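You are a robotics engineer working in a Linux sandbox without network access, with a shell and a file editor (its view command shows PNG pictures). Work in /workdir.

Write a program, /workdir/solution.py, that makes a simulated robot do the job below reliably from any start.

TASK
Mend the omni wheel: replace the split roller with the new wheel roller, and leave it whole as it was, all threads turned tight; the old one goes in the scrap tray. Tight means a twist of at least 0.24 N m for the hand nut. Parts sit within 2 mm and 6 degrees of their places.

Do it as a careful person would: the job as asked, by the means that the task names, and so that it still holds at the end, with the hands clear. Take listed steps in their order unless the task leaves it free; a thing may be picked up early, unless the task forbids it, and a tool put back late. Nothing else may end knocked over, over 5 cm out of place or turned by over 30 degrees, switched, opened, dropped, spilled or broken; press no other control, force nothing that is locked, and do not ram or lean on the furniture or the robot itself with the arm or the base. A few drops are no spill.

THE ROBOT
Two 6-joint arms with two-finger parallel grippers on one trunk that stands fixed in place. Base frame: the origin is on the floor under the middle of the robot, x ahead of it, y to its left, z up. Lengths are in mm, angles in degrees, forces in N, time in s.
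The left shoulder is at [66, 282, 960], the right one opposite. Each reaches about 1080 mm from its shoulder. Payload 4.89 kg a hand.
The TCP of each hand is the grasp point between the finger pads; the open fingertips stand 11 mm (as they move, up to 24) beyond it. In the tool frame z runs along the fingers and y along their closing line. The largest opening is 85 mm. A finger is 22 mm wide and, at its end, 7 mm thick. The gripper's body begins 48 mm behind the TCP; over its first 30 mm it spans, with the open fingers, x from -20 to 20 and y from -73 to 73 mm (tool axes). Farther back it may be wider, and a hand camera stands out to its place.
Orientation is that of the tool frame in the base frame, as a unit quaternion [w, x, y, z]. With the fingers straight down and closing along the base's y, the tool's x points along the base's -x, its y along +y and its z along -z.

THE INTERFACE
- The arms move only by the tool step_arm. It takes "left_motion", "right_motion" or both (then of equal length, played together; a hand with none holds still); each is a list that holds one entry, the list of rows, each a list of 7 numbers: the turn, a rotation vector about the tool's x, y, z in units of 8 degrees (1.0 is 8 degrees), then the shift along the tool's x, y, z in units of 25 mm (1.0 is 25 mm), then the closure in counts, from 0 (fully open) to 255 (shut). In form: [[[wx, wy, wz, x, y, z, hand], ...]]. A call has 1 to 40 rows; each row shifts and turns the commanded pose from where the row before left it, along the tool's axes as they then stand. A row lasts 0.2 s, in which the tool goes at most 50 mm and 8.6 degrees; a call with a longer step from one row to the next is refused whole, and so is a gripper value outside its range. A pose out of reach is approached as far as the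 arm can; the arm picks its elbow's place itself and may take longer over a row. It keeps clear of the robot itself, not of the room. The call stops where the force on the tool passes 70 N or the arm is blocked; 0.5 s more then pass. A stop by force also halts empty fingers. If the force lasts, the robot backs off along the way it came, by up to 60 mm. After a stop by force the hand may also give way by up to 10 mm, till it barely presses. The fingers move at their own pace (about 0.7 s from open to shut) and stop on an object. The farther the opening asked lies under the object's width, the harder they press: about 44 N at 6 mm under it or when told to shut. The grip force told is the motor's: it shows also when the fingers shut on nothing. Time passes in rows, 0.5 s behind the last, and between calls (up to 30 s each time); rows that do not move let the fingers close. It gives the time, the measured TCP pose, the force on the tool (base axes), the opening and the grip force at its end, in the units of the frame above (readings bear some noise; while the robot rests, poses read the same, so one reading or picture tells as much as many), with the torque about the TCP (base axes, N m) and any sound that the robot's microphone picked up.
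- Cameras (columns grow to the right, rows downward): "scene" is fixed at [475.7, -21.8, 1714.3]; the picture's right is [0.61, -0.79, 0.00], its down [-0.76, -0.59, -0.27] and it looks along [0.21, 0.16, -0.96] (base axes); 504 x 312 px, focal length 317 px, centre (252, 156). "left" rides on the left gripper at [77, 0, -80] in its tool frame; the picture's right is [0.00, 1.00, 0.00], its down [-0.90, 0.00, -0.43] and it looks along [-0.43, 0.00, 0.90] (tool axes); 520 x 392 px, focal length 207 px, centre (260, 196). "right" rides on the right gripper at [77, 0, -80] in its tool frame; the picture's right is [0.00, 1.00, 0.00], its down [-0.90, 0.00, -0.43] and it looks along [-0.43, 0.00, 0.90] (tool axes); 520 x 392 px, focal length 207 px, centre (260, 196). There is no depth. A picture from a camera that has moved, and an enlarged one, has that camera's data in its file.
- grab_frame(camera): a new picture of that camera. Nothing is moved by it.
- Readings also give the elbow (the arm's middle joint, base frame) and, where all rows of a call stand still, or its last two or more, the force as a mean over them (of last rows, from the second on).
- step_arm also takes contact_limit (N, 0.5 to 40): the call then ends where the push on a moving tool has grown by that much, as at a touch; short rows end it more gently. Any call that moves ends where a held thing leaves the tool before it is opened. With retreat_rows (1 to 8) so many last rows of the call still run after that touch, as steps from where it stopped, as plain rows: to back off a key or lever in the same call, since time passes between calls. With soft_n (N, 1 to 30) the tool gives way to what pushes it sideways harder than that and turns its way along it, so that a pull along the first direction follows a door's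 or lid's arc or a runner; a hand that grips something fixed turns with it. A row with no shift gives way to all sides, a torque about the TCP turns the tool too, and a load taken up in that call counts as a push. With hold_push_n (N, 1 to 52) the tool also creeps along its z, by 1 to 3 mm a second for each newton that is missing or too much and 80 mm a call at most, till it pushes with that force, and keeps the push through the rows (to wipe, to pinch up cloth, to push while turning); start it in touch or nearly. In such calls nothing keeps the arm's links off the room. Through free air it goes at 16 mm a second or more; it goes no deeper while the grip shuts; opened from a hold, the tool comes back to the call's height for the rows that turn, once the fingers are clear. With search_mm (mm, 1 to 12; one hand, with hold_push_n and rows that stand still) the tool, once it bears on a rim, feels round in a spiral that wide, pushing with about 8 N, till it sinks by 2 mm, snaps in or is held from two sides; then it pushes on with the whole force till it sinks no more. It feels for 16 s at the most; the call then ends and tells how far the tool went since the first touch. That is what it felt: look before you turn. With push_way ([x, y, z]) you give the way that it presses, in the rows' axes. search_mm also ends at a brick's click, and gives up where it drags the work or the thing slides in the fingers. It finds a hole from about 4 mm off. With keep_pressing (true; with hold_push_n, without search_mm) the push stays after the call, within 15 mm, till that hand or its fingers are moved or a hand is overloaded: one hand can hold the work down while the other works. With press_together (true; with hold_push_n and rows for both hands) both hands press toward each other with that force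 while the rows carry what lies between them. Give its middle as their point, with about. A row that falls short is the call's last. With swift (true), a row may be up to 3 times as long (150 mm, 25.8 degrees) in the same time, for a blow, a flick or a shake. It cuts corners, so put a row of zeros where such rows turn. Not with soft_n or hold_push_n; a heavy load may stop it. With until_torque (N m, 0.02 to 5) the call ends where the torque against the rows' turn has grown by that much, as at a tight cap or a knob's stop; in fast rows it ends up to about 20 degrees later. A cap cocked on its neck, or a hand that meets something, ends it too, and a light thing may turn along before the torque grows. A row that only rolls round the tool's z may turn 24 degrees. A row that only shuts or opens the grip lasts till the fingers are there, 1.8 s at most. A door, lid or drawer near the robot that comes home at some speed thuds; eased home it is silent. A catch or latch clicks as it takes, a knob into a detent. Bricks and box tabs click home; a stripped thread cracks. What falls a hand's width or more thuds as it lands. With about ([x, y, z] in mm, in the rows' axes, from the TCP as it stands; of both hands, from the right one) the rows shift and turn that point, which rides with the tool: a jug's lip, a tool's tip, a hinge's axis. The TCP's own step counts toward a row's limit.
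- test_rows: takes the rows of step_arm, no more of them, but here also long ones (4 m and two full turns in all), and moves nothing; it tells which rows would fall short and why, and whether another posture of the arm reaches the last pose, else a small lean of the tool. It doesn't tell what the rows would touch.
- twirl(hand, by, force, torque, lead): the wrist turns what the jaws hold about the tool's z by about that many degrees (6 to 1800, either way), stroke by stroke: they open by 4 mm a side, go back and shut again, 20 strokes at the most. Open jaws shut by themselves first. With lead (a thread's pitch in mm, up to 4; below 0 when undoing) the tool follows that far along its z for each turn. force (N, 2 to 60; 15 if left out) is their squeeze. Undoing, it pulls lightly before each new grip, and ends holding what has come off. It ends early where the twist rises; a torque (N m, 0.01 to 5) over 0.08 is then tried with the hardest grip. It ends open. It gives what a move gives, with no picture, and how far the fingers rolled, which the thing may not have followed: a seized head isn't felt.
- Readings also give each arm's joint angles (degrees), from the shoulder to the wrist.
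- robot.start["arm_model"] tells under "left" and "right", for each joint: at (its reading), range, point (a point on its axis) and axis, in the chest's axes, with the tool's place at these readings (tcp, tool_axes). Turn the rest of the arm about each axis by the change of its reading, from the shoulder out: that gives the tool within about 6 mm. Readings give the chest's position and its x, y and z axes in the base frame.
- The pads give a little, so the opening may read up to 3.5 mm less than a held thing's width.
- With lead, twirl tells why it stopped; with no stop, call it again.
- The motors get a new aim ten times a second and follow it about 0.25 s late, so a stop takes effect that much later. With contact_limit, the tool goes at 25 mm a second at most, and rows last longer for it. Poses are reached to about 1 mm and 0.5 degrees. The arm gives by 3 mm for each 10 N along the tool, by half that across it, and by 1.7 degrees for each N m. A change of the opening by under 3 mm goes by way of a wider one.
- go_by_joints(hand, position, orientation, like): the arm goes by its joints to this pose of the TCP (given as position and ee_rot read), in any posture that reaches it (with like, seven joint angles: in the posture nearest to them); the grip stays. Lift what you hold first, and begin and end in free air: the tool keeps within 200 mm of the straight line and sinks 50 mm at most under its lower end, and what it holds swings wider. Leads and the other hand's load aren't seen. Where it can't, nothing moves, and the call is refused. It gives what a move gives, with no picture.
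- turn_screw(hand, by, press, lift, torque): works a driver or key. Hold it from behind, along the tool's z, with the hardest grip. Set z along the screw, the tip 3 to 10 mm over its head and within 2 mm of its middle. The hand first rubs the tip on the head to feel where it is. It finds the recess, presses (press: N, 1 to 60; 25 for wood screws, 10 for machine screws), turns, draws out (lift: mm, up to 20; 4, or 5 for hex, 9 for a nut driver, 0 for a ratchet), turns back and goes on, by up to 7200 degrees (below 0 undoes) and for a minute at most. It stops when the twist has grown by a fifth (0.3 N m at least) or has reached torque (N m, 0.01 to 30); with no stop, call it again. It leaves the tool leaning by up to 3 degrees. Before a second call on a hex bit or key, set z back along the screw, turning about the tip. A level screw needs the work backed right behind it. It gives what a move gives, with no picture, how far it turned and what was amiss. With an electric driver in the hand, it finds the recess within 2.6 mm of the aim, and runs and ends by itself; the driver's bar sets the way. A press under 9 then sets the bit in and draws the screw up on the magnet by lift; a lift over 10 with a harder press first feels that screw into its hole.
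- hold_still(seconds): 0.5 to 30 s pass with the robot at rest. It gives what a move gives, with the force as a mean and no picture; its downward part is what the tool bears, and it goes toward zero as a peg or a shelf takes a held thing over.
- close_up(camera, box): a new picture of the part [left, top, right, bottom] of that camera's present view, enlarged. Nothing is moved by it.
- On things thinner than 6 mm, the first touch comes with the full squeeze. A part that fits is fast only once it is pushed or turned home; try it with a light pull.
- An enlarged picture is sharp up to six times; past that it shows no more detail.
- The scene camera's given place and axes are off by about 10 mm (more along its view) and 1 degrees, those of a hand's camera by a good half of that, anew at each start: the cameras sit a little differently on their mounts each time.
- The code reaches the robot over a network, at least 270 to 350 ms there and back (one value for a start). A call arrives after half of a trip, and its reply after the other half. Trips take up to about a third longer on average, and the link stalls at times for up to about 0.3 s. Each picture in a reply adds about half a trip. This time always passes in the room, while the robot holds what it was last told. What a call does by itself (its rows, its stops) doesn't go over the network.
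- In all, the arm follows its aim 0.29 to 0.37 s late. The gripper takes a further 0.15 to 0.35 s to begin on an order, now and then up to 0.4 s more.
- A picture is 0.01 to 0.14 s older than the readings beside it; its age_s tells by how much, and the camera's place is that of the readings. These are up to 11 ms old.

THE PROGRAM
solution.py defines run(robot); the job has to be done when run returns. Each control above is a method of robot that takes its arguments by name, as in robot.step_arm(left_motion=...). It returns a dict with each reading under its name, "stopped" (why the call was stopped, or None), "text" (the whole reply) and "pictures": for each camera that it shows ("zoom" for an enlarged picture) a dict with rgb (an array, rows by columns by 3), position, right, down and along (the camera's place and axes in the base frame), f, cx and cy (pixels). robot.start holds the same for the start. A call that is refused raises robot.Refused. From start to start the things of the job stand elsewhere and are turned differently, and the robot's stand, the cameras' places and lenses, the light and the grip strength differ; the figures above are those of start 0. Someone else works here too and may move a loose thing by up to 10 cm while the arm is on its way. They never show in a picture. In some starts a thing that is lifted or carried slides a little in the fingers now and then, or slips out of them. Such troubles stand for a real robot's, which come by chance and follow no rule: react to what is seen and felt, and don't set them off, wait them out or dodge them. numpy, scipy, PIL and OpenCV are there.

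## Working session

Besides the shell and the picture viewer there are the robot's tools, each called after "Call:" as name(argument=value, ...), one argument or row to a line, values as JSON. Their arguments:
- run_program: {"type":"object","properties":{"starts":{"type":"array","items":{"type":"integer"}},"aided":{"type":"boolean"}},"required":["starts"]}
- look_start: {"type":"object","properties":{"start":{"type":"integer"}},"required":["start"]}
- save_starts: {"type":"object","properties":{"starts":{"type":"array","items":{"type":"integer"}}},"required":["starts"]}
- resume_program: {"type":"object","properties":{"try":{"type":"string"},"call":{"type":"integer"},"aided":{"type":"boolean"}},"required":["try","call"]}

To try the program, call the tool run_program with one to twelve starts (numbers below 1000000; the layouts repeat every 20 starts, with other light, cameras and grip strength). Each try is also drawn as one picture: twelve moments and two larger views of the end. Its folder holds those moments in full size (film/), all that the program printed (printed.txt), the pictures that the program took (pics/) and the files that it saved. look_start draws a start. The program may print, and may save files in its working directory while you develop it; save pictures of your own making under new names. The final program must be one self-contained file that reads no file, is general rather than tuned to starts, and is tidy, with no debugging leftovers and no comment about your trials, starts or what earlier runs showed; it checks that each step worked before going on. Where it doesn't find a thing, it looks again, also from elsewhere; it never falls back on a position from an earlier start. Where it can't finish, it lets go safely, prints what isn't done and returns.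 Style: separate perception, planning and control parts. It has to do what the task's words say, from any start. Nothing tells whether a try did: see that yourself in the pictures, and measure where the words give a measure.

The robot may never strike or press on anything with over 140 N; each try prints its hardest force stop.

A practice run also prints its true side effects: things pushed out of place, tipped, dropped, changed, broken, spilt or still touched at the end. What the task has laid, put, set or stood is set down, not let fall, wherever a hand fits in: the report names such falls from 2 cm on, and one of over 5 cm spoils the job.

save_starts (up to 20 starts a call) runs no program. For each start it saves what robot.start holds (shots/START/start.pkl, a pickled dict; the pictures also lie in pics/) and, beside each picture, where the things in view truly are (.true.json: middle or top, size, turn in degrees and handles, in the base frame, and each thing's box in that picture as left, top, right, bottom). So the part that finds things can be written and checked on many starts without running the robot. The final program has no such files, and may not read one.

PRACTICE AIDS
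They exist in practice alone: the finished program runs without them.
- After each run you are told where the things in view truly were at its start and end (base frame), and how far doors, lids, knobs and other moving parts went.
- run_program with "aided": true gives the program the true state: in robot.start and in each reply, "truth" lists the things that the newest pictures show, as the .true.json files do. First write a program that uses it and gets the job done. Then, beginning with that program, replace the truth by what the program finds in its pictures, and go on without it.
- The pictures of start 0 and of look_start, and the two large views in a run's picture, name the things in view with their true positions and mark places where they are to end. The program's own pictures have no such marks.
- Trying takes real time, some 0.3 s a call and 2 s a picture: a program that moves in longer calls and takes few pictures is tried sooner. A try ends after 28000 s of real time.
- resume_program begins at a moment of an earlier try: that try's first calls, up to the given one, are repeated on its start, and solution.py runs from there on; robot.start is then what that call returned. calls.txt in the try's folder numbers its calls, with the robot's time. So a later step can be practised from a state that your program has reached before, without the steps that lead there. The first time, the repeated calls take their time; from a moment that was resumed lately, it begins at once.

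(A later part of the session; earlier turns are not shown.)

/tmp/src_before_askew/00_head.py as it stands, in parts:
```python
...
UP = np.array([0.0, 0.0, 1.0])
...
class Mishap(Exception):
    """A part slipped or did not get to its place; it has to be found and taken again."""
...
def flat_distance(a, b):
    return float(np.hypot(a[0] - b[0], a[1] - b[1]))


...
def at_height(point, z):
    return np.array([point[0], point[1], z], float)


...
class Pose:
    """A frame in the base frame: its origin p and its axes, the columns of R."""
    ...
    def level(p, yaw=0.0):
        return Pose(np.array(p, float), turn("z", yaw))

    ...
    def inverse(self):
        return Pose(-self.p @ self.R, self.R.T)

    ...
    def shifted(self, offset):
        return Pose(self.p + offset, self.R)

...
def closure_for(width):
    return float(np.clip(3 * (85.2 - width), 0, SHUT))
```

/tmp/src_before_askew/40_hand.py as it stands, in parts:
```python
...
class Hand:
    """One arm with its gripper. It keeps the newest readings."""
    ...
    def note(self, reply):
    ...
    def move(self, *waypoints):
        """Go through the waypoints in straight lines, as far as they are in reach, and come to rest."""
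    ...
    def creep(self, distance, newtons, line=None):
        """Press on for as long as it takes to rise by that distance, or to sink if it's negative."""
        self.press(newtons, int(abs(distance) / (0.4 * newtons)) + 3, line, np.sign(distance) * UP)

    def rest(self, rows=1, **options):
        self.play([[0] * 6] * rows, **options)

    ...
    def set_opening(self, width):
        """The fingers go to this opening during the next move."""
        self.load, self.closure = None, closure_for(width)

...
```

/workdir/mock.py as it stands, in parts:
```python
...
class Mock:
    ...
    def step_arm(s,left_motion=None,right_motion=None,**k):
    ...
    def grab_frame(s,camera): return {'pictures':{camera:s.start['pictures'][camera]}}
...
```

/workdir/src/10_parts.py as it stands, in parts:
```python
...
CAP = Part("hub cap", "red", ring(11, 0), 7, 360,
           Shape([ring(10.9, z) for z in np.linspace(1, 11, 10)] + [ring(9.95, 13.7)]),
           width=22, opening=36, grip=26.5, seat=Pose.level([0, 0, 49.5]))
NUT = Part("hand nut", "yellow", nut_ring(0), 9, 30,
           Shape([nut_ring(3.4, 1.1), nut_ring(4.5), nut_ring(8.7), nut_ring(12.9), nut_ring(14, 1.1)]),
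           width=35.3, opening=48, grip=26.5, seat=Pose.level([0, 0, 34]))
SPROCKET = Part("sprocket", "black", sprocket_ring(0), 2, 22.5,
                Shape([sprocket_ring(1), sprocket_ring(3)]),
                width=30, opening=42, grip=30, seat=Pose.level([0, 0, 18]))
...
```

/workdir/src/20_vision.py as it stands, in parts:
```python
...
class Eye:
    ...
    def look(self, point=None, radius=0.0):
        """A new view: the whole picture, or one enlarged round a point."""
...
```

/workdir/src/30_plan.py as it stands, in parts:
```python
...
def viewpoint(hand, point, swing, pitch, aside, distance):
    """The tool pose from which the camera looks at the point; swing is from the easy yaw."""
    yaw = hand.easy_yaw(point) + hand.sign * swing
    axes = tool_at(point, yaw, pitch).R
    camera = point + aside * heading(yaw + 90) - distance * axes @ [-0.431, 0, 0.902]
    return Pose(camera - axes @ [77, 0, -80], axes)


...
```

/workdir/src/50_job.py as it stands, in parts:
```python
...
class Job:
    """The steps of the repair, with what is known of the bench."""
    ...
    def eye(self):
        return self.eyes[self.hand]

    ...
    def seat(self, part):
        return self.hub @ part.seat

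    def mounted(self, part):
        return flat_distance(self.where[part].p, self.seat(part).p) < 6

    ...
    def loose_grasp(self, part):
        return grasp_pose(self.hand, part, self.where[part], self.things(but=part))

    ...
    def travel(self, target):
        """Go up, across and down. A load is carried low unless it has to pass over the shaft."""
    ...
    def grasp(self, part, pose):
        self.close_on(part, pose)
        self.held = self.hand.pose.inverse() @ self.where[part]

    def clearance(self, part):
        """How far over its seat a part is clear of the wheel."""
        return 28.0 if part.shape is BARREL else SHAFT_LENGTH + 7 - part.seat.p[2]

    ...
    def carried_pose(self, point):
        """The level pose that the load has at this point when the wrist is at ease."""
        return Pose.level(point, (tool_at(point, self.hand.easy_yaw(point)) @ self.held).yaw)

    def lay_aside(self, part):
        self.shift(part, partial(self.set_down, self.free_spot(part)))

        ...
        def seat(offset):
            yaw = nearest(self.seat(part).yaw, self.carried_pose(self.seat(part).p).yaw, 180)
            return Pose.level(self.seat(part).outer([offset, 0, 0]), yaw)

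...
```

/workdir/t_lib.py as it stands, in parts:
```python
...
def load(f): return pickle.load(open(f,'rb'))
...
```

```bash
cd /workdir && cat src/20_vision.py
```

```text
# =============================================================================
# Perception
# =============================================================================

BENCH_RGB = np.array([200.0, 165.0, 112.0])   # every picture is balanced so that the bench looks so
CONTRAST = {                                  # colour mixes that are high on a part, nil on the bench
    "grey": np.array([0.15, -0.86, 1.0]),
    "green": np.array([-0.60, 1.0, -0.40]),
    "red": np.array([0.60, -1.0, 0.40]),
    "yellow": np.array([0.05, 0.62, -1.0]),
    "black": np.array([-0.4, -0.4, -0.2]),
    "olive": np.array([-1.0, 0.3, 0.2]),
}


def tints(rgb):
    """Logarithms of how much redder, bluer and lighter than the bench a colour is."""
    r, g, b = np.moveaxis(np.log((rgb + 4) / (BENCH_RGB + 4)), -1, 0)
    return r - g, b - g, g


class View:
    """A picture with its camera; for a hand's camera also the tool that may hide things."""

    def __init__(self, picture, tool=None, width=None):
        self.rgb = picture["rgb"].astype(np.float32)
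        axes = np.column_stack([picture["right"], picture["down"], picture["along"]])
        self.told = Pose(np.array(picture["position"], float), Rotation.from_matrix(axes).as_matrix())
        self.camera = self.told
        self.f = picture["f"]
        self.centre = np.array([picture["cx"], picture["cy"]]) - 0.5
        self.tool, self.width = tool, width

    def bench_colour(self):
        """The deepest tan that fills a fair part of the picture, or None."""
        pixels = cv2.blur(self.rgb, (3, 3))[::3, ::3].reshape(-1, 3)
        warm, blue, light = tints(pixels)
        tan = (abs(warm) < 0.18) & (light > -0.8)
        levels = np.arange(-0.2, 0.2, 0.01)
        shares = np.array([np.mean(tan & (abs(blue - level) < 0.025)) for level in levels])
        peaks = (shares > 0.035) & (shares == ndimage.maximum_filter1d(shares, 9))
        if not peaks.any():
            return None
        return np.median(pixels[tan & (abs(blue - levels[peaks][0]) < 0.035)], axis=0)

    def balance(self, bench_rgb):
        if bench_rgb is not None:
            self.rgb *= (BENCH_RGB / bench_rgb).astype(np.float32)
        return self

    def project(self, points):
        local = self.camera.inner(points)
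        return self.f * local[..., :2] / np.maximum(local[..., 2:], 1.0) + self.centre

    def magnification(self, point):
        """Pixels to the mm at that point."""
        return self.f / np.linalg.norm(point - self.camera.p)

    def sample(self, image, pixels):
        grid = pixels.astype(np.float32)
        return cv2.remap(image, grid[..., 0], grid[..., 1], cv2.INTER_LINEAR,
                         borderMode=cv2.BORDER_REPLICATE)

    def sees(self, points):
        """Which points lie in the picture and are not behind the gripper."""
        pixels = self.project(points)
        seen = np.all((pixels > 2) & (pixels < np.array(self.rgb.shape[1::-1]) - 3), -1)
        if self.tool is None:
            return seen
        eye, local = self.tool.inner(self.camera.p), self.tool.inner(points)
        tip, run = fingertip(self.width), np.maximum(eye[0] - local[..., 0], 1e-3)
        for x in (-12.0, -6.0, 0.0, 6.0, 12.0):
            crossing = eye + (local - eye) * ((eye[0] - x) / run)[..., None]
            back, out = tip - crossing[..., 2], abs(crossing[..., 1]) - self.width / 2
            finger = (back > -1) & (out > -0.7) & (out < 9 + np.maximum(0.7 * back, 2 * back - 45))
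            seen &= ~((finger | (back > 55)) & (local[..., 0] < x))
        return seen


class Map:
    """Views laid out on a level plane, x along the columns and y along the rows."""

    def __init__(self, views, middle, radius, cell):
        steps = np.arange(-radius, radius + cell / 2, cell)
        x, y = np.meshgrid(steps, steps)
        self.cell = cell
        self.points = np.stack([x, y, 0 * x], -1) + middle
        self.seen = np.array([view.sees(self.points) for view in views])
        layers = []
        for view in views:
            blur = cell * view.magnification(middle) / 3
            picture = cv2.GaussianBlur(view.rgb, (0, 0), max(blur, 0.3))
            layers.append(view.sample(picture, view.project(self.points)))
        self.warm, self.blue, self.light = tints(np.array(layers))

    def mask(self, colour):
        """At each place, the share of the views which show that colour there."""
        warm, blue, light = self.warm, self.blue, self.light
        shows = {
            "bench": (abs(warm) < 0.1) & (blue < 0.12) & (blue > -0.25) & (light > -0.7),
            "green": (warm < -0.45) & (blue < 0.25),
            "red": (warm > 0.42) & (blue > -0.05),
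            "yellow": (blue < -0.5) & (warm > -0.25) & (warm < 0.4),
            "grey": (blue > 0.17) & (warm > -0.4) & (warm < 0.05) & (light > -0.9),
            "black": (light < -1.0) & (abs(warm) < 0.45),
            "olive": (light < -0.6) & (warm < -0.04) & (warm > -0.45) & (blue < 0.25),
        }[colour]
        return np.sum(shows & self.seen, 0) / np.maximum(np.sum(self.seen, 0), 1)

    def distance(self, point):
        return np.linalg.norm(self.points[..., :2] - point[:2], axis=-1)

    def share(self, mask, kernel):
        """At each place, the share of the kernel's cells that the mask fills."""
        return cv2.filter2D(mask.astype(np.float32), -1, kernel / kernel.sum(),
                            borderType=cv2.BORDER_CONSTANT)

    def band(self, inner, outer):
        steps = np.arange(-int(outer / self.cell), int(outer / self.cell) + 1) * self.cell
        r = np.hypot(*np.meshgrid(steps, steps))
        return ((r >= inner) & (r <= outer)).astype(np.float32)

    def stencil(self, outline, yaw, radius):
        half = int(radius / self.cell)
        corners = (outline @ turn("z", yaw).T)[:, :2] / self.cell + half
        return cv2.fillPoly(np.zeros((2 * half + 1,) * 2, np.float32),
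                            [np.round(corners * 16).astype(np.int32)], 1.0, shift=4)

    def peak(self, score):
        index = np.unravel_index(np.argmax(score), score.shape)
        return float(score[index]), self.points[index].copy()


@dataclass
class Edges:
    """Points of a shape with the pixels where their edges were found."""
    points: np.ndarray
    pixels: np.ndarray
    normals: np.ndarray
    sought: int

    def misses(self, view, pose):
        return np.sum((view.project(pose.outer(self.points)) - self.pixels) * self.normals, -1)


def find_edges(view, part, pose, reach):
    """Seek the part's outline in the picture, up to reach (mm) from where the pose puts it."""
    points, along, outward = part.shape.outline(pose.inner(view.camera.p))
    seen = view.sees(pose.outer(points))
    points, along, outward = points[seen], along[seen], outward[seen]
    if len(points) < 8:
        return Edges(np.zeros((0, 3)), np.zeros((0, 2)), np.zeros((0, 2)), 8)
    pixels = view.project(pose.outer(points))
    normals = (view.project(pose.outer(points + 0.1 * along)) - pixels)[:, ::-1] * [1, -1]
    normals /= np.linalg.norm(normals, axis=1, keepdims=True) + 1e-9
    out = view.project(pose.outer(points + 0.1 * outward)) - pixels
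    normals *= np.sign(np.sum(normals * out, 1))[:, None]

    span = max(2.5, reach * view.magnification(pose.p))
    steps = np.arange(-np.ceil(span) - 3, np.ceil(span) + 3.1, 0.5)
    image = view.rgb @ CONTRAST[part.colour].astype(np.float32)
    lines = view.sample(image, pixels[:, None] + steps[:, None] * normals[:, None])
    fall = -ndimage.gaussian_filter1d(lines, 1.6, axis=1, order=1, mode="nearest")
    crest = (fall > np.roll(fall, 1, 1)) & (fall >= np.roll(fall, -1, 1)) & (abs(steps) <= span)
    best = np.argmax(crest * fall * (1 - 0.4 * (steps / span) ** 2).clip(0), 1).clip(1, len(steps) - 2)
    index = np.arange(len(points))
    before, top, after = (fall[index, best + k] for k in (-1, 0, 1))
    good = crest[index, best] & (top > max(0.6, 0.3 * np.percentile(top, 75)))
    shift = steps[best] + 0.25 * (after - before) / np.maximum(2 * top - before - after, 1e-6)
    return Edges(points[good], (pixels + shift[:, None] * normals)[good], normals[good], len(points))


LEVEL = np.array([9.0, 9.0, 0.02, 0.01, 0.01, 9.0])      # how freely a fit may shift and turn a pose
ANY_HEIGHT = np.array([9.0, 9.0, 9.0, 0.01, 0.01, 9.0])
ON_SHAFT = np.array([0.3, 0.3, 9.0, 0.01, 0.01, 9.0])
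NO_ROLL = np.array([9.0, 9.0, 9.0, 0.01, 9.0, 9.0])
ANY_POSE = np.full(6, 9.0)
CLOSE = (3.0, 1.5, 0.7, 0.5)                             # how far each round of a fit seeks the edges
WIDE = (6.0, 4.0, *CLOSE)


def fit_pose(views, part, guess, freedom=LEVEL, reaches=CLOSE):
    """Fit the part to the pictures; gives the pose and the share of its outline that agrees."""
    def misses(x):
        return np.concatenate([edges.misses(view, guess.nudged(x)) for view, edges in zip(views, found)])

    step = np.zeros(6)
    for reach in reaches:
        found = [find_edges(view, part, guess.nudged(step), reach) for view in views]
        if len(misses(step)) < 8:
            return guess, 0.0
        scale = max(0.4, 0.3 * reach * views[0].magnification(guess.p))
        step = least_squares(lambda x: np.concatenate([tempered(misses(x), scale), x / freedom]), step,
                             x_scale=np.minimum(freedom, 1.0), max_nfev=12).x
    return guess.nudged(step), float(np.sum(abs(misses(step)) < 1.0) / sum(edges.sought for edges in found))


def agreement(view, part, pose, reach):
    """How much of the part's outline has an edge near it, nearer ones counting for more."""
    edges = find_edges(view, part, pose, reach)
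    misses = edges.misses(view, pose) / view.magnification(pose.p)
    return float(np.sum(1 - np.minimum(abs(misses) / reach, 1)) / edges.sought)


def best_fit(views, part, guesses, freedom, reaches=CLOSE):
    """The best of the fits from the six likeliest of these guesses."""
    ranked = sorted(guesses, key=lambda guess: -sum(agreement(view, part, guess, 0.7 * reaches[0]) for view in views))
    return max((fit_pose(views, part, guess, freedom, reaches) for guess in ranked[:6]), key=lambda fit: fit[1])


def tempered(misses, scale):
    """Residuals whose squares grow only slowly for outliers."""
    return np.sign(misses) * scale * np.sqrt(np.log1p((misses / scale) ** 2))


def match_part(views, part, near, radius, cell, shunned=(), surround=None):
    """The score and level pose of the likeliest patch of the part's colour and outline near a pose.

    Shunned are (point, radius) pairs; surround is the colour that the patch has to lie amid.
    """
    chart = Map(views, near.p + part.waist * UP, radius + part.radius + 32, cell)
    mask, handicap = chart.mask(part.colour), 9.0 * (chart.distance(near.p) > radius)
    for point, keep_off in shunned:
        handicap += 9.0 * (chart.distance(point) < keep_off)
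    if surround:
        amid = chart.share(chart.mask(surround), chart.band(part.radius + 16, part.radius + 30))
        handicap += 2 * np.maximum(0.55 - amid, 0)
    found = []
    steps = np.arange(-7, 8) if part.period in (45, 180) else np.zeros(1)     # the others look round
    for yaw in near.yaw + steps * part.period / 15:
        inside = chart.stencil(part.footprint, yaw, part.radius + 12)
        gap = ndimage.distance_transform_edt(inside == 0) * cell
        halo = ((gap > 4) & (gap < 11)).astype(np.float32)
        score, point = chart.peak(chart.share(mask, inside) - chart.share(mask, halo) - handicap)
        found.append((score, Pose.level(point - part.waist * UP, yaw)))
    return max(found, key=lambda item: item[0])


def match_at_heights(views, part, near, heights, radius, shunned=()):
    """The best match at any of these heights over a pose; views from several sides tell them apart."""
    return max((match_part(views, part, near.shifted(height * UP), radius, 1.5, shunned) for height in heights),
               key=lambda item: item[0])


def measure_part(view, part, near, radius):
    """The exact pose of a part that lies upright within radius of a pose, or None."""
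    score, rough = match_part([view], part, near, radius, 1.0)
    yaws = np.arange(4) * part.period / 4 if part.period < 45 else [0.0]
    guesses = [Pose.level(rough.p, rough.yaw + yaw) for yaw in yaws if score > 0.3]
    pose, share = best_fit([view], part, [near, *guesses], LEVEL)
    needed = {OLD_ROLLER: 0.2, NEW_ROLLER: 0.4}.get(part, 0.55)     # cracks and forks break up an outline
    if share < needed:
        return None
    yaw = near.yaw if part is CAP else nearest(pose.yaw, near.yaw, part.period)
    return pose.nudged([0, 0, 0, 0, 0, yaw - pose.yaw])


def measure_fallen(views, part, rough, bench_z):
    """The pose of a part that lies any way up near a level pose, or None."""
    _, level = match_at_heights(views, part, rough, range(-12, 25, 4), 25)
    tilts = range(0, 181, 20) if part in (CAP, NUT) else range(0, 50, 12)
    guesses = [part.tipped(level.shifted(height * UP), tilt * heading(way)) for height in (-8, -4, 0, 4, 8)
               for tilt in tilts for way in (range(0, 360, 30) if tilt % 180 else [0])]
    reaches = CLOSE if part is CAP else WIDE
    pose, _ = best_fit(views, part, guesses, ANY_POSE, reaches)
    turned = [pose.nudged([0, 0, 0, 0, 0, yaw]) for yaw in (0, 4, -4, 8, -8, 12)]
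    pose, share = best_fit(views, part, turned, ANY_POSE, reaches)
    if share < 0.35:
        return None
    return part.tipped(pose, [180, 0, 0]) if other_way_up(views, part, pose, bench_z) else pose


def other_way_up(views, part, pose, bench_z):
    """The outline hardly tells top from bottom. But the cap's underside has a dark bore, the nut's
    a brass collar, and a sprocket that lies on its boss has its teeth up off the bench."""
    if part not in (CAP, NUT):
        return part is SPROCKET and pose.tilt < 10 and 8 < pose.p[2] - bench_z < 16
    sights = [pose.inner(view.camera.p) for view in views]
    best = np.argmax([abs(sight[2]) / np.linalg.norm(sight) for sight in sights])
    view, sees_top = views[best], sights[best][2] > 0
    face = part.shape.rings[-1 if sees_top else 0, 0, 2]
    mark, plain = (np.median(view.sample(view.rgb, view.project(pose.outer(ring(radius, face)))[None])
                             @ CONTRAST[part.colour]) for radius in ((2.5, 7.5) if part is CAP else (10.3, 14.8)))
    return sees_top == (mark < 0.72 * plain)


def measure_on_shaft(view, part, seat):
    """The pose of a part that is on the shaft, at its seat or higher, or None."""
    yaws = [0.0] if part is CAP else np.arange(0, part.period, 7.5)
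    guesses = [Pose.level(seat.p + height * UP, seat.yaw + yaw)
               for height in np.arange(0, SHAFT_LENGTH + 1 - part.seat.p[2], 4) for yaw in yaws]
    pose, share = best_fit([view], part, guesses, ON_SHAFT)
    if share < 0.55 or flat_distance(pose.p, seat.p) > 3 or pose.p[2] < seat.p[2] - 3:
        return None
    height = pose.p[2] if pose.p[2] > seat.p[2] + 2 else seat.p[2]
    return Pose.level(at_height(seat.p, height), nearest(pose.yaw, seat.yaw, part.period))


def measure_held(view, part, expected):
    """The pose of the part in the fingers: as high and level as expected unless it clearly slid."""
    slid = [expected.nudged([0, 0, height, 0, 0, yaw])
            for height, yaw in ((0, 0), (4, 0), (-4, 0), (-8, 0), (0, 5), (0, -5))]
    pose, share = expected, 0.15
    for guesses, freedom, gain in (([expected], LEVEL, 0.1), (slid, ANY_HEIGHT, 0.1),
                                   (slid, NO_ROLL if part.shape is BARREL else ANY_POSE, 0.15)):
        fit = best_fit([view], part, guesses, freedom)
        if fit[1] > share + gain:
            pose, share = fit
    return pose


def spot_on_top(views, part, hub, yaw):
    """The rough pose of a part that lies loose on top of the wheel, or None."""
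    shunned = {COVER: [(hub.p, 40)], NEW_ROLLER: [(bay_middle(hub, bay), 18) for bay in range(1, 8)]}
    heights = np.arange(0, max(21, part.seat.p[2] + 7), 4) + part.underside
    score, pose = match_at_heights(views, part, Pose.level(hub.p, yaw), heights, HUB.radius, shunned.get(part, ()))
    return pose if score > 0.45 else None


def spot_wheel(view, bench_z):
    """The score and place of the likeliest ring of green rollers amid bare bench."""
    chart = Map([view], np.array([650.0, 0.0, bench_z + HUB_HEIGHT]), 620, 4.0)
    green = chart.mask("green")
    rollers = np.minimum(chart.share(green, chart.band(50, 74)), 0.45)
    amid = np.minimum(chart.share(chart.mask("bench"), chart.band(82, 104)), 0.6)
    return chart.peak(rollers * amid / 0.27 - 2 * chart.share(green, chart.band(0, 36)))


def measure_wheel(view, near, heights=(0.0,)):
    """The pose of the closed wheel near a point, and the share of the cover's rim that agrees."""
    found = []
    for height in heights:
        chart = Map([view], near + (height + COVER.waist) * UP, 115, 1.5)
        grey, green = chart.mask("grey"), chart.mask("green")
        for yaw in range(0, 45, 3):
            spokes = chart.stencil(COVER.footprint, yaw, 72)
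            score, point = chart.peak(chart.share(grey, spokes * chart.band(40, 72))
                                      + chart.share(green, (1 - spokes) * chart.band(52, 72)))
            found.append((score, Pose.level(point - COVER.waist * UP, yaw)))
    likeliest = sorted(found, key=lambda item: -item[0])[:len(heights)]
    return max((fit_pose([view], COVER, pose, ANY_HEIGHT, (5.0, 3.0, 1.5, 0.7, 0.5))
                for _, pose in likeliest), key=lambda fit: fit[1])


def calibrate(views, poses, height=None):
    """Find the error of the camera's mount and the wheel's pose that make all the views agree.

    poses holds the wheel's pose as each view alone shows it; height is its z if that is known.
    Also gives the share of the cover's rim that agrees.
    """
    rough = Pose.level(np.mean([pose.p for pose in poses], 0), poses[0].yaw)
    cameras = [view.camera for view in views]
    edges = [find_edges(view, COVER, Pose.level(pose.p, nearest(pose.yaw, rough.yaw, 45)), 0.6)
             for view, pose in zip(views, poses)]

    def wheel_for(x):
        for view, camera in zip(views, cameras):
            view.camera = camera.nudged(x[:6])
        return rough.nudged([*x[6:8], x[8] if height is None else height - rough.p[2], 0, 0, x[9]])

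    def misses(x):
        wheel = wheel_for(x)
        return np.concatenate([found.misses(view, wheel) for view, found in zip(views, edges)])

    x = np.zeros(10)
    for scale in (5.0, 0.5, 0.5, 0.5):
        x = least_squares(lambda x: np.concatenate([tempered(misses(x), scale), x / 30]), x, max_nfev=25).x
        edges = [find_edges(view, COVER, wheel_for(x), 0.6) for view in views]
    return x[:6], wheel_for(x), np.sum(abs(misses(x)) < 1.0) / sum(found.sought for found in edges)


def green_shares(views, hub):
    """How much green each of the eight bays shows, beginning at the hub's x axis."""
    chart = Map(views, hub.p + 5 * UP, 80, 1.5)
    green = chart.mask("green")
    return np.array([green[chart.distance(bay_middle(hub, bay)) < 7].mean() for bay in range(8)])


class Eye:
    """A hand's camera, with what has been learnt of its mount and its colours."""

    def __init__(self, hand):
        self.hand = hand
        self.whole = View(hand.robot.start["pictures"][hand.side])
        self.mount = hand.pose.inverse() @ self.whole.told
        self.mount_error = np.zeros(6)
        self.bench_rgb = self.whole.bench_colour()
        self.sightings = []

    def look(self, point=None, radius=0.0):
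        """A new view: the whole picture, or one enlarged round a point."""
        hand = self.hand
        if point is None:
            reply = hand.robot.grab_frame(camera=hand.side)
        else:
            reply = hand.robot.close_up(camera=hand.side, box=self.box(point, radius))
        view = View(next(iter(reply["pictures"].values())), hand.pose, hand.width)
        self.sightings.append((hand.pose, view.told.p))
        if point is None and view.bench_colour() is not None:
            self.bench_rgb = view.bench_colour()
        return self.correct(view.balance(self.bench_rgb))

    def box(self, point, radius):
        self.whole.camera = (self.hand.pose @ self.mount).nudged(self.mount_error)
        size = np.array(self.whole.rgb.shape[1::-1])
        depth = self.whole.camera.inner(point)[2]
        half = size / 2 * np.clip(2 * radius * self.whole.f / depth / size[1], 0.2, 1.0)
        middle = np.clip(self.whole.project(point), half, size - half)
        return [int(round(edge)) for edge in (*(middle - half), *(middle + half))]

    def correct(self, view):
        """Allow for the mount's error, and for the steady shift between camera and arm readings."""
        design = np.vstack([np.hstack([tool.R, np.eye(3)[:, :2]]) for tool, _ in self.sightings])
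        gaps = np.concatenate([place - tool.outer(self.mount.p) for tool, place in self.sightings])
        shift = np.linalg.solve(design.T @ design + 0.01 * np.eye(5), design.T @ gaps)[3:]
        view.camera = Pose(view.told.p - [*shift, 0], view.told.R).nudged(self.mount_error)
        return view
```

```bash
cd /workdir && cat src/40_hand.py; echo ------; cat x_dbg.py; echo -----; cat x_drop2.py; echo ----; cat x_slip2.py; echo ----; cat x_slip.py; echo; cat b.sh; cat ed.py
```

```text
# =============================================================================
# Control
# =============================================================================

class Hand:
    """One arm with its gripper. It keeps the newest readings."""

    def __init__(self, robot, side):
        self.robot, self.side = robot, side
        self.sign = 1 if side == "left" else -1
        self.base = np.add(robot.start["chest position"], robot.start["arm_model"][side]["point"][0])
        self.load = None
        self.note(robot.start)
        self.closure = closure_for(self.width)

    def note(self, reply):
        side = self.side
        w, x, y, z = reply[f"{side}_ee_rot"]
        self.pose = Pose(np.array(reply[f"{side}_position"], float),
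                         Rotation.from_quat([x, y, z, w]).as_matrix())
        self.width = reply[f"{side}_width"]
        self.force = np.array(reply[f"{side}_ft_force"])
        self.twist = reply[f"{side}_ft_torque"][2]
        self.stopped = reply["stopped"]
        self.heard_snap = "snap" in reply["text"]

    def easy_yaw(self, point):
        """The yaw that puts the wrist in the middle of its range over this point."""
        lean = np.degrees(np.arcsin(133 / flat_distance(point, self.base)))
        return bearing(point - self.base) + self.sign * lean

    def within_reach(self, pose):
        """The pose, drawn in toward the arm's base as far as the elbow needs to stay bent."""
        wrist = pose.outer([0, 0, -242]) - self.base
        farthest = np.hypot(np.sqrt(795 ** 2 - wrist[2] ** 2) + 100, 133)
        return pose.shifted(at_height(wrist, 0) * min(farthest / np.hypot(*wrist[:2]) - 1, 0))

    def yaw_at(self, pose):
        return nearest(bearing(pose.R[:, 1]) - 90, self.easy_yaw(pose.p))

    @property
    def yaw(self):
        return self.yaw_at(self.pose)

    def play(self, rows, **options):
        rows = [[*map(float, row), self.closure] for row in rows]
        self.note(self.robot.step_arm(**{f"{self.side}_motion": [rows]}, **options))
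        if self.load and self.width < self.load.width - 9:
            lost, self.load = self.load, None
            raise Mishap(f"the {lost.name} is not in the fingers")

    def rows_through(self, poses):
        steps = [a.inverse() @ b for a, b in zip([self.pose, *poses], poses)]
        return [[*Rotation.from_matrix(s.R).as_rotvec(degrees=True) / 8, *s.p / 25] for s in steps]

    def line(self, start, end, stride):
        """Poses from start to end; the yaw goes round the way that the wrist allows."""
        swing = self.yaw_at(end) - self.yaw_at(start)
        lean = Rotation.from_matrix((turn("z", swing) @ start.R).T @ end.R).as_rotvec(degrees=True)
        count = int(max(np.linalg.norm(end.p - start.p) / stride,
                        np.hypot(swing, np.linalg.norm(lean)) / 8.2)) + 1
        return [Pose(start.p + t * (end.p - start.p), turn("z", t * swing) @ start.R)
                .nudged([0, 0, 0, *t * lean]) for t in np.arange(1, count + 1) / count]

    def move(self, *waypoints):
        """Go through the waypoints in straight lines, as far as they are in reach, and come to rest."""
        stride, poses = 30.0 if self.load else 42.0, []
        waypoints = [self.within_reach(pose) for pose in waypoints]
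        for start, end in zip([self.pose, *waypoints], waypoints):
            poses += [self.within_reach(pose) for pose in self.line(start, end, stride)] + [end]
        poses.append(waypoints[-1])
        for _ in range(10):
            batch, poses = poses[:MOST_ROWS], poses[MOST_ROWS:]
            self.play(self.rows_through(batch))
            if self.stopped and "left the tool" not in self.stopped:
                raise Failure(f"the {self.side} arm was held up: {self.stopped}")
            if self.stopped:     # fingers that spring back from a touch also end a call
                reached = np.argmin([np.linalg.norm(pose.p - self.pose.p) for pose in batch])
                poses = self.line(self.pose, batch[reached], stride) + batch[reached + 1:] + poses
            if not poses:
                break
        if np.linalg.norm(self.pose.p - waypoints[-1].p) > 20:
            raise Failure(f"the {self.side} arm can't reach {waypoints[-1].p.round()}")

    def feel_to(self, target, newtons=5):
        """Go slowly to the target; tells whether something was touched on the way."""
        self.play(self.rows_through(self.line(self.pose, target, 5.0)[:MOST_ROWS]), contact_limit=newtons)
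        return bool(self.stopped)

    def settle(self, target):
        """Take out the last millimetre or two; rows under a held push run true."""
        for _ in range(3):
            self.play(self.rows_through(self.line(self.pose, target, 5.0)), hold_push_n=1)
            if flat_distance(self.pose.p, target.p) < 0.45 and abs(self.pose.p[2] - target.p[2]) < 0.9:
                return

    def press(self, newtons, rows, line=None, way=-UP, **options):
        """Creep up or down, at 0.4 mm a row for each newton, till the push is that strong.

        It first lines up over the pose given as line, or else gives way to what pushes it aside.
        """
        line = line or self.pose.shifted(0.15 * self.force)
        poses = self.line(self.pose, Pose(at_height(line.p, self.pose.p[2]), line.R), 5.0)
        poses = (poses + poses[-1:] * rows)[:MOST_ROWS]
        self.play(self.rows_through(poses), hold_push_n=newtons,
                  push_way=[float(c) for c in way @ self.pose.R], **options)

    def creep(self, distance, newtons, line=None):
        """Press on for as long as it takes to rise by that distance, or to sink if it's negative."""
        self.press(newtons, int(abs(distance) / (0.4 * newtons)) + 3, line, np.sign(distance) * UP)

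    def rest(self, rows=1, **options):
        self.play([[0] * 6] * rows, **options)

    def roll(self, degrees, rate, **options):
        """Turn about the upright tool, anticlockwise from above, by rate degrees a row."""
        count = int(abs(degrees) / rate) + 1
        self.play([[0, 0, -degrees / count / 8, 0, 0, 0]] * count, **options)

    def set_opening(self, width):
        """The fingers go to this opening during the next move."""
        self.load, self.closure = None, closure_for(width)

    def release(self, width):
        """Ease off any push, then open."""
        self.press(1, 3)
        self.set_opening(width)
        self.rest()

    def grip(self, part):
        self.load, self.closure = part, SHUT
        self.rest()
        if abs(self.width - part.width) > 3.5:
            raise Mishap(f"the fingers didn't close on the {part.name}")


------


# ---------------------------------------------------------------- debug layer
import pickle, traceback, functools, time as _time
np.set_printoptions(suppress=True, precision=2, linewidth=220)
DBG = dict(t=0.0, n=0, depth=0, truth={}, job=None, log=None, look=0)
TRUE_NAME = {"hub cap": "hub cap", "hand nut": "hand nut", "sprocket": "drive sprocket", "cover": "wheel cover",
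             "split roller": "split roller", "hub": "wheel hub"}
def L(*a):
    if DBG['log'] is None: DBG['log'] = open('log.txt', 'w')
    print(f"{DBG['n']:4d} {DBG['t']:6.1f} " + '  ' * DBG['depth'] + ' '.join(str(x) for x in a), file=DBG['log'], flush=True)
def fmt(x):
    if isinstance(x, Pose): return f"<{x.p.round(2)} y{x.yaw:.1f} t{min(x.tilt,180-x.tilt):.1f}>"
    if isinstance(x, Part): return x.name
    if isinstance(x, View): return f"view{getattr(x,'n','')}"
    if isinstance(x, (tuple, list)): return '(' + ', '.join(fmt(y) for y in x[:8]) + ')'
    if isinstance(x, (float, np.floating)): return f"{x:.2f}"
    if isinstance(x, np.ndarray): return str(x.round(2))
    if isinstance(x, (Hand, Job, Eye)): return ''
    if isinstance(x, partial): return x.func.__name__
    if callable(x): return getattr(x, '__name__', '?')
    if isinstance(x, dict): return '{' + ', '.join(f'{fmt(k)}: {fmt(v)}' for k, v in x.items()) + '}'
    return str(x)
class Proxy:
    def __init__(s, r): s.r = r; s.start = r.start; s.Refused = r.Refused
    def __getattr__(s, name):
        f = getattr(s.r, name)
        def call(**k):
            DBG['n'] += 1
            try: o = f(**k)
            except s.r.Refused as e:
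                L('REFUSED', name, e); raise
            DBG['t'] = o.get('time', DBG['t'])
            if o.get('truth'): DBG['truth'] = o['truth']
            if name == 'step_arm':
                side = 'left' if 'left_motion' in k else 'right'
                rows = k[side + '_motion'][0]
                opts = {a: (np.round(b, 1).tolist() if a == 'push_way' else b) for a, b in k.items() if not a.endswith('motion')}
                extra = [l[:150] for l in o['text'].split('\n') if not l.startswith(('left_', 'right_', 'chest', 'time', 'right joints', 'left joints')) and l.strip()]
                w, x, y, z = o[side + '_ee_rot']; R = Rotation.from_quat([x, y, z, w]).as_matrix()
                L(f". {side[0]}{len(rows)} g{rows[-1][6]:.0f} {opts if opts else ''} p={np.array(o[side+'_position'])} y{bearing(R[:,1])-90:.1f} F={np.array(o[side+'_ft_force'])} Tz={o[side+'_ft_torque'][2]} w={o[side+'_width']}",
                  *(['STOP'] if o['stopped'] else []), *extra)
            return o
        return call
def traced(f, label, before=True):
    @functools.wraps(f)
    def g(*a, **k):
        args = ' '.join(x for x in map(fmt, a) if x)
        if before: L('>', label, args)
        DBG['depth'] += 1; c = _time.process_time()
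        try: r = f(*a, **k)
        except (Failure, Mishap) as e:
            DBG['depth'] -= 1; L('!!', label, type(e).__name__, e); raise
        DBG['depth'] -= 1
        if r is not None or not before: L('<', label, '' if before else args, '=>', fmt(r), f'[{_time.process_time()-c:.1f}s]' if not before else '')
        return r
    return g
import inspect
for _n, _f in list(vars(Job).items()):
    if inspect.isfunction(_f) and not inspect.isgeneratorfunction(_f) and _n not in ('__init__', 'seat', 'mounted', 'steps', 'travel', 'clearance', 'height_over', 'carried_pose', 'things', 'loose_grasp'):
        setattr(Job, _n, traced(_f, _n))
for _n in ('match_part', 'measure_part', 'measure_held', 'measure_on_shaft', 'spot_wheel', 'spot_on_top', 'measure_fallen', 'other_way_up', 'choose_lane', 'plan_roll', 'measure_wheel', 'calibrate', 'green_shares', 'choose_spots'):
    globals()[_n] = traced(globals()[_n], _n, False)
_look = Eye.look
def look(self, *a, **k):
    v = _look(self, *a, **k); DBG['look'] += 1; v.n = DBG['look']
    d = dict(vars(v)); d['rgb'] = np.clip(v.rgb, 0, 255).astype(np.uint8); d['truth'] = DBG['truth']
    for key in ('told', 'camera', 'tool'): d[key] = (d[key].p, d[key].R)
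    pickle.dump(d, open(f"v{v.n:03d}.pkl", 'wb'))
    tr = ''
    if a and DBG['truth']:
        near = sorted((t for t in DBG['truth'] if 'centre' in t), key=lambda t: np.linalg.norm(np.array(t['centre']) - a[0]))[:1]
        tr = ' '.join(f"TRUE {t['name']} {t['centre']} y{t['yaw']} t{t.get('tilt')}" for t in near)
    load = self.hand.load
    if load and DBG['truth']:
        near = min((t for t in DBG['truth'] if 'centre' in t), key=lambda t: np.linalg.norm(np.array(t['centre']) - self.hand.pose.outer([0, 0, 21])))
        tr = f"HELD {near['name']} intool {self.hand.pose.inner(near['centre']).round(1)} y{near['yaw']} t{near.get('tilt')}"
    L('@ view', v.n, *map(fmt, a), tr)
    return v
Eye.look = look
_run = run
def run(robot):
    try: _run(Proxy(robot))
    except Exception:
        L(traceback.format_exc()); print(traceback.format_exc()[-600:])
    print('sim time', DBG['t'], 'calls', DBG['n'], 'looks', DBG['look'])
-----

# ---- practice only: statistics of how parts land when they leave the fingers on the way
_play = Hand.play
_cut = dict(row=None)
def play(self, rows, **options):
    if _cut['row'] is None or not self.load: return _play(self, rows, **options)
    k, _cut['row'] = int(_cut['row'] * len(rows)), None
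    opened = closure_for(self.load.width + 10)
    rows = [[*map(float, row), self.closure if i < k else opened] for i, row in enumerate(rows)]
    self.load, self.closure = None, opened
    self.note(self.robot.step_arm(**{f"{self.side}_motion": [rows]}, **options))
Hand.play = play
def _true(part):
    return next((t for t in DBG['truth'] if t['name'] == TRUE_NAME[part.name]), None)
def _stat(job, part):
    hand = job.hand
    rng = np.random.default_rng(int(abs(job.robot.start['left_ft_force'][0] * 1000 + job.hub.p[0] + part.width * 77 + job.robot.start['right_ft_force'][1] * 7000)))
    spot = job.free_spot(part)
    job.take(part)
    for i in range(4):
        over = job.carried_pose(job.seat(part).p + job.clearance(part) * UP) @ job.held.inverse()
        job.travel(over)
        target = (job.carried_pose(spot) @ job.held.inverse()).shifted(22 * UP)
        f = _cut['row'] = rng.uniform(0.0, 0.8)
        job.travel(target); job.held = None
        hand.set_opening(part.opening); hand.rest(8)
        job.travel(viewpoint(hand, job.hub.p, 0, 10, 0, 440)); job.eye.look()
        t = _true(part)
        if not t: job.robot.grab_frame(camera='scene'); t = _true(part)
        if not t: print('LAND', part.name, round(f, 2), 'not seen'); return
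        c = np.array(t['centre'])
        print('LAND', part.name, round(f, 2), 'r', round(flat_distance(c, job.hub.p)), 'tilt', t['tilt'], 'z', t['foot_top_z'], 'view', DBG['look'] + 1)
        if flat_distance(c, job.hub.p) > 300 or c[2] < 700: return
        odd = 20 < t['tilt']
        for swing in (0, 90) if odd else ():
            job.travel(tool_at(at_height(c, t['foot_top_z'][0] + part.grip + HOVER), hand.easy_yaw(c) + swing)); job.eye.look(c, part.radius + 28)
        if 20 < t['tilt'] < 160 or (8 < flat_distance(c, job.hub.p) < 45): return
        job.where[part] = Pose.level(at_height(c, t['foot_top_z'][0]), t['yaw'])
        if part is SPROCKET and odd: return
        job.grasp(part, job.loose_grasp(part)); hand.creep(12, 6)
    job.lower(job.bring(part, job.carried_pose(spot), 22), 4); job.let_go(part)
def _safe(job, part):
    try: _stat(job, part)
    except Mishap as m:
        print('mishap', m); job.hand.set_opening(part.opening); job.hand.rest(2); job.held = None
    job.where[part] = Pose.level(at_height(job.hub.p + [0, 300, 0], 740))
Job.steps = lambda self: [('survey', self.survey)] + [(p.name, partial(_safe, self, p)) for p in (CAP, NUT, SPROCKET)]
----

# ---- practice only: let the cover go from carrying height near the rim; stop once it is back on
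_rng = None; _count = {}
_bring = Job.bring
def _drop(job, part):
    global _rng
    hand = job.hand
    _rng = _rng or np.random.default_rng(int(abs(job.robot.start['left_ft_force'][0] * 1000 + job.robot.start['right_ft_force'][1] * 7000 + job.hub.p[0])))
    pose = job.carried_pose(job.hub.p + _rng.uniform(65, 115) * heading(_rng.uniform(0, 360)) + 66 * UP)
    job.travel(pose @ job.held.inverse())
    L('DROP', part.name)
    hand.closure = closure_for(part.opening); hand.rest(3)
    hand.closure = SHUT; hand.rest(); hand.rest(2)
def bring(self, part, target, clear):
    key = (part, flat_distance(target.p, self.hub.p) < 10)
    _count[key] = _count.get(key, 0) + 1
    if part is COVER and _count[key] <= (1 if key[1] else 2): _drop(self, part)
    return _bring(self, part, target, clear)
Job.bring = bring
_steps = Job.steps
Job.steps = lambda self: _steps(self)[:9]
----

# ---- practice only: let each part go once over the wheel, from a small height, to exercise the recovery
_rng = None; _dropped = set()
_bring = Job.bring
def _drop(job, part):
    global _rng
    hand = job.hand
    _rng = _rng or np.random.default_rng(int(abs(job.robot.start['left_ft_force'][0] * 1000 + job.robot.start['right_ft_force'][1] * 7000 + job.hub.p[0])))
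    _dropped.add(part)
    if part.shape is BARREL:
        a = job.hub.yaw + 22.5 + 45 * _rng.integers(8); r = _rng.uniform(30, 40)
        pose = Pose.level(job.hub.p + r * heading(a) + 16 * UP, nearest(a + _rng.uniform(-15, 15), job.carried_pose(job.hub.p).yaw, 180))
    elif part is COVER:
        yaw = job.carried_pose(job.hub.p).yaw; k = 2 + 4 * _rng.integers(2)
        pose = Pose.level(job.hub.p + 55 * heading(yaw + 45 * (k + 2)) + 14 * UP, yaw)
    else:
        tool = hand.easy_yaw(job.hub.p)
        a = nearest(job.hub.yaw + 22.5, tool + 180 * _rng.integers(2), 45); r = {CAP: 42, NUT: 52, SPROCKET: 56}[part]
        pose = job.carried_pose(job.hub.p + r * heading(a) + 11 * UP)
    job.travel((pose @ job.held.inverse()).no_lower_than(job.hub.p[2] + 108))
    hand.creep(-3, 3)
    job.lower((pose @ job.held.inverse()).shifted(-4 * UP), 2)
    L('DROP', part.name)
    hand.closure = closure_for(part.opening); hand.rest(3)
    hand.creep(40, 6)
    hand.closure = SHUT; hand.rest(); hand.rest(2)
def bring(self, part, target, clear):
    if part not in _dropped: _drop(self, part)
    return _bring(self, part, target, clear)
Job.bring = bring

#!/bin/bash
# b.sh [dbg files]
./mk.sh src/[0-9]*.py "$@"
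import re
def sub(f,a,b):
    s=open(f).read(); assert s.count(a)==1,(f,a,s.count(a)); open(f,'w').write(s.replace(a,b))
def func(f,name,text):
    """replace a def (any indent) by text"""
    s=open(f).read(); m=list(re.finditer(rf'^( *)def {name}\(',s,re.M)); assert len(m)==1,(name,len(m)); m=m[0]
    ind=len(m[1]); lines=s[m.start():].split('\n'); k=1
    while k<len(lines) and (not lines[k].strip() or len(lines[k])-len(lines[k].lstrip())>ind): k+=1
    while not lines[k-1].strip(): k-=1
    open(f,'w').write(s[:m.start()]+text.strip('\n')+'\n'+'\n'.join(lines[k:]))
G,P,V,PL,H,J=('src/'+n+'.py' for n in('00_head','10_parts','20_vision','30_plan','40_hand','50_job'))
```

```bash
cd /workdir && cat t19.py | head -60; nproc; cat > x_drop3.py <<'EOF'

# ---- practice only: drop parts on the way until one lands awkwardly, then leave it to the program's own recovery
_play = Hand.play
_cut = dict(row=None); _count = {}
def play(self, rows, **options):
    if _cut['row'] is None or not self.load: return _play(self, rows, **options)
    k, _cut['row'] = int(_cut['row'] * len(rows)), None
    opened = closure_for(self.load.width + 10)
    rows = [[*map(float, row), self.closure if i < k else opened] for i, row in enumerate(rows)]
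    self.load, self.closure = None, opened
    self.note(self.robot.step_arm(**{f"{self.side}_motion": [rows]}, **options))
Hand.play = play
def _true(part):
    return next((t for t in DBG['truth'] if t['name'] == TRUE_NAME[part.name]), None)
def _peek(job, part):
    job.travel(viewpoint(job.hand, job.hub.p, 0, 10, 0, 440)); job.eye.look()
    t = _true(part)
    if not t: job.robot.grab_frame(camera='scene'); t = _true(part)
    return t
def _awkward(job, part, spot):
    hand = job.hand
    rng = np.random.default_rng(int(abs(job.robot.start['left_ft_force'][0] * 1000 + job.hub.p[0] + part.width * 77 + DBG['n'])))
    for i in range(6):
        job.travel(job.carried_pose(job.seat(part).p + job.clearance(part) * UP) @ job.held.inverse())
        target = (job.carried_pose(spot) @ job.held.inverse()).shifted(22 * UP)
        _cut['row'] = rng.uniform(0.15, 0.8)
        job.travel(target)
        hand.set_opening(part.opening); hand.rest(8)
        t = _peek(job, part)
        if not t: print('LAND', part.name, 'not seen'); break
        c = np.array(t['centre']); r = flat_distance(c, job.hub.p)
        if t['tilt'] > 7 or r > 300 or c[2] < 700 or r < 45 or i == 5:
            print('LAND', part.name, 'r', round(r), 'tilt', t['tilt'], 'z', t['foot_top_z'], 'call', DBG['n']); L('DROP', part.name, t)
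            break
        job.where[part] = Pose.level(at_height(c, t['foot_top_z'][0]), t['yaw'])
        job.grasp(part, job.loose_grasp(part)); hand.creep(12, 6)
    job.travel(target.shifted(10 * UP))
    raise Mishap('dropped')
_bring = Job.bring
def bring(self, part, target, clear):
    _count[part] = _count.get(part, 0) + 1
    if _count[part] <= 2: _awkward(self, part, target.p)
    return _bring(self, part, target, clear)
Job.bring = bring
def _safe(job, part):
    try:
        job.lay_aside(part)
        t = _peek(job, part)
        print('OK' if t and t['tilt'] < 3 else 'WRONG', part.name, t and t['tilt'])
    except (Failure, Mishap) as m:
        print('FAILED', part.name, m, 'call', DBG['n']); job.hand.set_opening(part.opening); job.hand.rest(2); job.held = None
        job.hand.move(job.hand.pose.shifted(100 * UP))
        if job.mounted(part): raise
Job.steps = lambda self: [('survey', self.survey)] + [(p.name, partial(_safe, self, p)) for p in (CAP, NUT, SPROCKET)]
EOF
```

```text
# regression: redo every logged measure_* with the present code
exec(open('t_lib.py').read())
from multiprocessing import Pool
from collections import defaultdict
def P(a,y): return Pose.level([float(x) for x in a.split()],float(y))
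def cases(run):
    for l in open(f'runs/{run}/log.txt'):
        m=re.search(r'(measure_part|measure_on_shaft|measure_held) view(\d+) ([a-z ]+?) <\[([^\]]*)\] y(\S+) t\S+>( \d+)?.* => (None|<\[([^\]]*)\] y(\S+) t(\S+)>)',l)
        if m: yield run,m[1],int(m[2]),m[3],(m[4],m[5]),m[6],(m[8],m[9]) if m[8] else None
def one(c):
    run,fn,n,name,a,r,old=c; part=PARTS[name]; v=V(run,n); t=time.process_time()
    new=globals()[fn](v,part,P(*a),*([int(r)] if r else []))
    if (new is None)!=(old is None): return f'{run} {fn} {n} {name}: old {old} new {new and (new.p,new.yaw,new.tilt)}'
    if new:
        o=P(*old); d=np.linalg.norm(new.p-o.p); dy=abs(nearest(new.yaw-o.yaw,0))
        if d>0.5 or (dy>1.5 and part is not CAP) or new.tilt>2: return f'{run} {fn} {n} {name}: d{new.p-o.p} dy{dy:.1f} t{new.tilt:.1f} {time.process_time()-t:.1f}s'
cs=[c for g in sys.argv[1:] for d in sorted(glob.glob(f'runs/{g}_*')) for c in cases(d[5:])]
with Pool(2) as p: rs=p.map(one,cs)
print(len(cs),'cases'); print('\n'.join(r for r in rs if r))
2
```

```bash
cd /workdir && cat t_lib.py; cat t26.py; cat ev.py; cat lg.py; cat vw.py
```

```text
import sys,pickle,time,glob,os,re
from PIL import Image
exec(''.join(open(f).read() for f in sorted(glob.glob('src/[0-3]*.py'))))
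np.set_printoptions(suppress=True,precision=2,linewidth=200)
PARTS={p.name:p for p in (CAP,NUT,SPROCKET,COVER,NEW_ROLLER,OLD_ROLLER,HUB,TRAY)}
def load(f): return pickle.load(open(f,'rb'))
def V(run,n):
    d=load(f'runs/{run}/v{int(n):03d}.pkl'); v=View.__new__(View); v.__dict__.update(d); v.rgb=v.rgb.astype(np.float32)
    for k in('told','camera','tool'): setattr(v,k,Pose(*d[k]))
    return v
def draw(view,items,sc=2,reach=.5,label=''):
    im=cv2.resize(np.clip(view.rgb,0,255).astype(np.uint8),None,fx=sc,fy=sc,interpolation=cv2.INTER_CUBIC)
    for part,pose in items:
        e=find_edges(view,part,pose,reach); ms=e.misses(view,pose)
        pts=part.shape.outline(pose.inner(view.camera.p))[0]; pts=pose.outer(pts); pts=pts[view.sees(pts)]
        for u in view.project(pts): cv2.circle(im,tuple(np.round((u+.5)*sc-.5).astype(int)),1,(0,0,255),-1)
        for u,m in zip(e.pixels,ms): cv2.circle(im,tuple(np.round((u+.5)*sc-.5).astype(int)),1,(0,255,255) if abs(m)<1 else (255,0,255),-1)
    cv2.putText(im,label,(4,14),0,.5,(255,255,0),1)
    return im
def save(ims,cols=2,f='v/a.png'):
    h=max(i.shape[0] for i in ims); w=max(i.shape[1] for i in ims)
    ims=[np.pad(i,((0,h-i.shape[0]),(0,w-i.shape[1]),(0,0))) for i in ims]
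    while len(ims)%cols: ims.append(ims[0]*0)
    Image.fromarray(np.vstack([np.hstack(ims[i:i+cols]) for i in range(0,len(ims),cols)])).save(f)
def held_cases(run):
    for l in open(f'runs/{run}/log.txt'):
        m=re.search(r'measure_held view(\d+) ([a-z ]+?) <\[([^\]]*)\] y(\S+) t',l)
        if m: yield int(m[1]),PARTS[m[2]],Pose.level([float(x) for x in m[3].split()],float(m[4]))
exec(open('t22.py').read().split("def measure_tumbled")[0])
for run,part,n,tilt in cases():
    vs=[V(run,n),V(run,n+1)]
    t=[t for t in vs[0].truth if t['name']==NAME[part]][0]; c=np.array(t['centre'])
    rough=Pose.level(c+[4,-5,0]-7*UP-3*UP,0)
    t0=time.time(); pose=measure_fallen(vs,part,rough,740)
    print(run,n,part.name,'true tilt',tilt,'fit',pose and (round(pose.tilt),(pose.outer([0,0,t['size'][2]/2])-c).round(1)),round(time.time()-t0,1))
# ev.py runprefix : one compact line of events per start
import sys,re,glob,numpy as np
NOM={'hub cap':19.0,'hand nut':19.5,'drive sprocket':22.0,'wheel cover':23.5,'split roller':21.5,'wheel roller':21.5}
for d in sorted(glob.glob(f'runs/{sys.argv[1]}_start*'),key=lambda s:int(s.split('start')[1])):
    out=[]; part=''; last=''; twist=[]
    for l in open(d+'/log.txt'):
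        m=re.match(r'\s*(\d+)\s+([\d.]+) (.*)',l)
        if not m: out.append(l.strip()[:120]); continue
        n,s=m[1],m[3].strip()
        k=re.search(r'HELD (.*) intool \[(.*)\] y\S+ t(\S+)',s)
        if k:
            p=np.array(k[2].split(),float); t=float(k[3]) if 'roller' not in k[1] else 0
            if abs(p[0])>1.8 or abs(p[2]-NOM.get(k[1],0))>1.6 or t>2: out.append(f'{n}:SLID {k[1]} {p} t{k[3]}')
        k=re.search(r'measure_held \S+ (.*) <\[(.*?)\] y\S+ t(\S+)> => <\[(.*?)\] y\S+ t(\S+)>',s)
        if k:
            dd=np.array(k[4].split(),float)-np.array(k[2].split(),float)
            if np.linalg.norm(dd)>1.8 or float(k[5])>2: out.append(f'{n}:seen {k[1]} d{dd.round(1)} t{k[5]}')
        if s.startswith('> bring'): part=s[8:].split(' <')[0]
        if s.startswith('> fit_') or s.startswith('> set_down') or s.startswith('> scrap '): last=s.split()[1]
        k=re.match(r'< lower\s+=> (\S+)',s)
        if k and part:
            v=float(k[1]); e={'fit_nut':10.3,'fit_cap':1.2}.get(last,0)
            if abs(v-e)>1.2: out.append(f'{n}:short {part} {v}')
        if s.startswith('!!'):
            msg=s.split(' ',3)[3][:70]
            if not(out and out[-1].endswith(msg)): out.append(f'{n}:!!{s.split()[1]} {msg}')
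        if s.startswith('< measure_part') and s.split('=>')[1].strip().startswith('None'): out.append(f"{n}:notseen {s.split(' <')[0].split(' ',3)[3]}")
        if 'search_mm' in s: out.append(f'{n}:spiral')
        if 'REFUSED' in s: out.append(f'{n}:{s[:100]}')
        k=re.search(r'heard: ([a-z ,]+)',s)
        if k and k[1].strip().split()[0] not in('pop','snap'): out.append(f'{n}:heard {k[1][:20]}')
        k=re.search(r'Tz=(\S+)',s)
        if k: twist.append(float(k[1]))
    print(d.split('_')[1],f'T={max(twist):.2f}',' | '.join(out))
import sys,re
# lg.py run_dir from to [level]   level 0: only events, 1: no settle rows, 2: all
d=sys.argv[1]; a,b=int(sys.argv[2]),int(sys.argv[3]); lev=int(sys.argv[4]) if len(sys.argv)>4 else 1
for l in open(f'runs/{d}/log.txt'):
    m=re.match(r'\s*(\d+)\s+([\d.]+) (.*)',l)
    if not m: print(l.rstrip()[:200]); continue
    n=int(m[1]); s=m[3].strip()
    if not a<=n<=b: continue
    if lev<2:
        if re.match(r'[<>] (overlook|pick_out|measure_hub|look_at_wheel|regrip_nut|free_spot|let_go|choose_spots|grasp|lift_clear|take|tray_view)',s) or s.startswith('< bring') or s.startswith(('> turn_nut','> lower')): continue
        if s.startswith('< match_part'): s=re.sub(r'\(\(\[.*\) bench','',s)
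        if s.startswith('.') and "'hold_push_n': 1}" in s and 'STOP' not in s and 'heard' not in s: continue
    if lev<1:
        if s.startswith('.') and 'STOP' not in s and 'heard' not in s: continue
        if s.startswith(('< match_part','< turn_nut','> bring','< measure_wheel')) or (s.startswith('@') and 'TRUE' not in s): continue
    s=re.sub(r", 'push_way': \[[^\]]*\]",'',s).replace("'hold_push_n': ",'push').replace("the commanded pose now lies on the row's line, as far along as the tool got",'')
    s=re.sub(r' +',' ',s); s=re.sub(r' \[\d+\.\ds\]','',s)
    print(n,m[2],s[:190])
# vw.py run cols scale n n n   (or run:n)
exec(open('t_lib.py').read())
run,cols,sc=sys.argv[1],int(sys.argv[2]),float(sys.argv[3])
save([draw(V(*(n.split(':') if ':' in n else (run,n))),[],sc,label=n) for n in sys.argv[4:]],cols)
```

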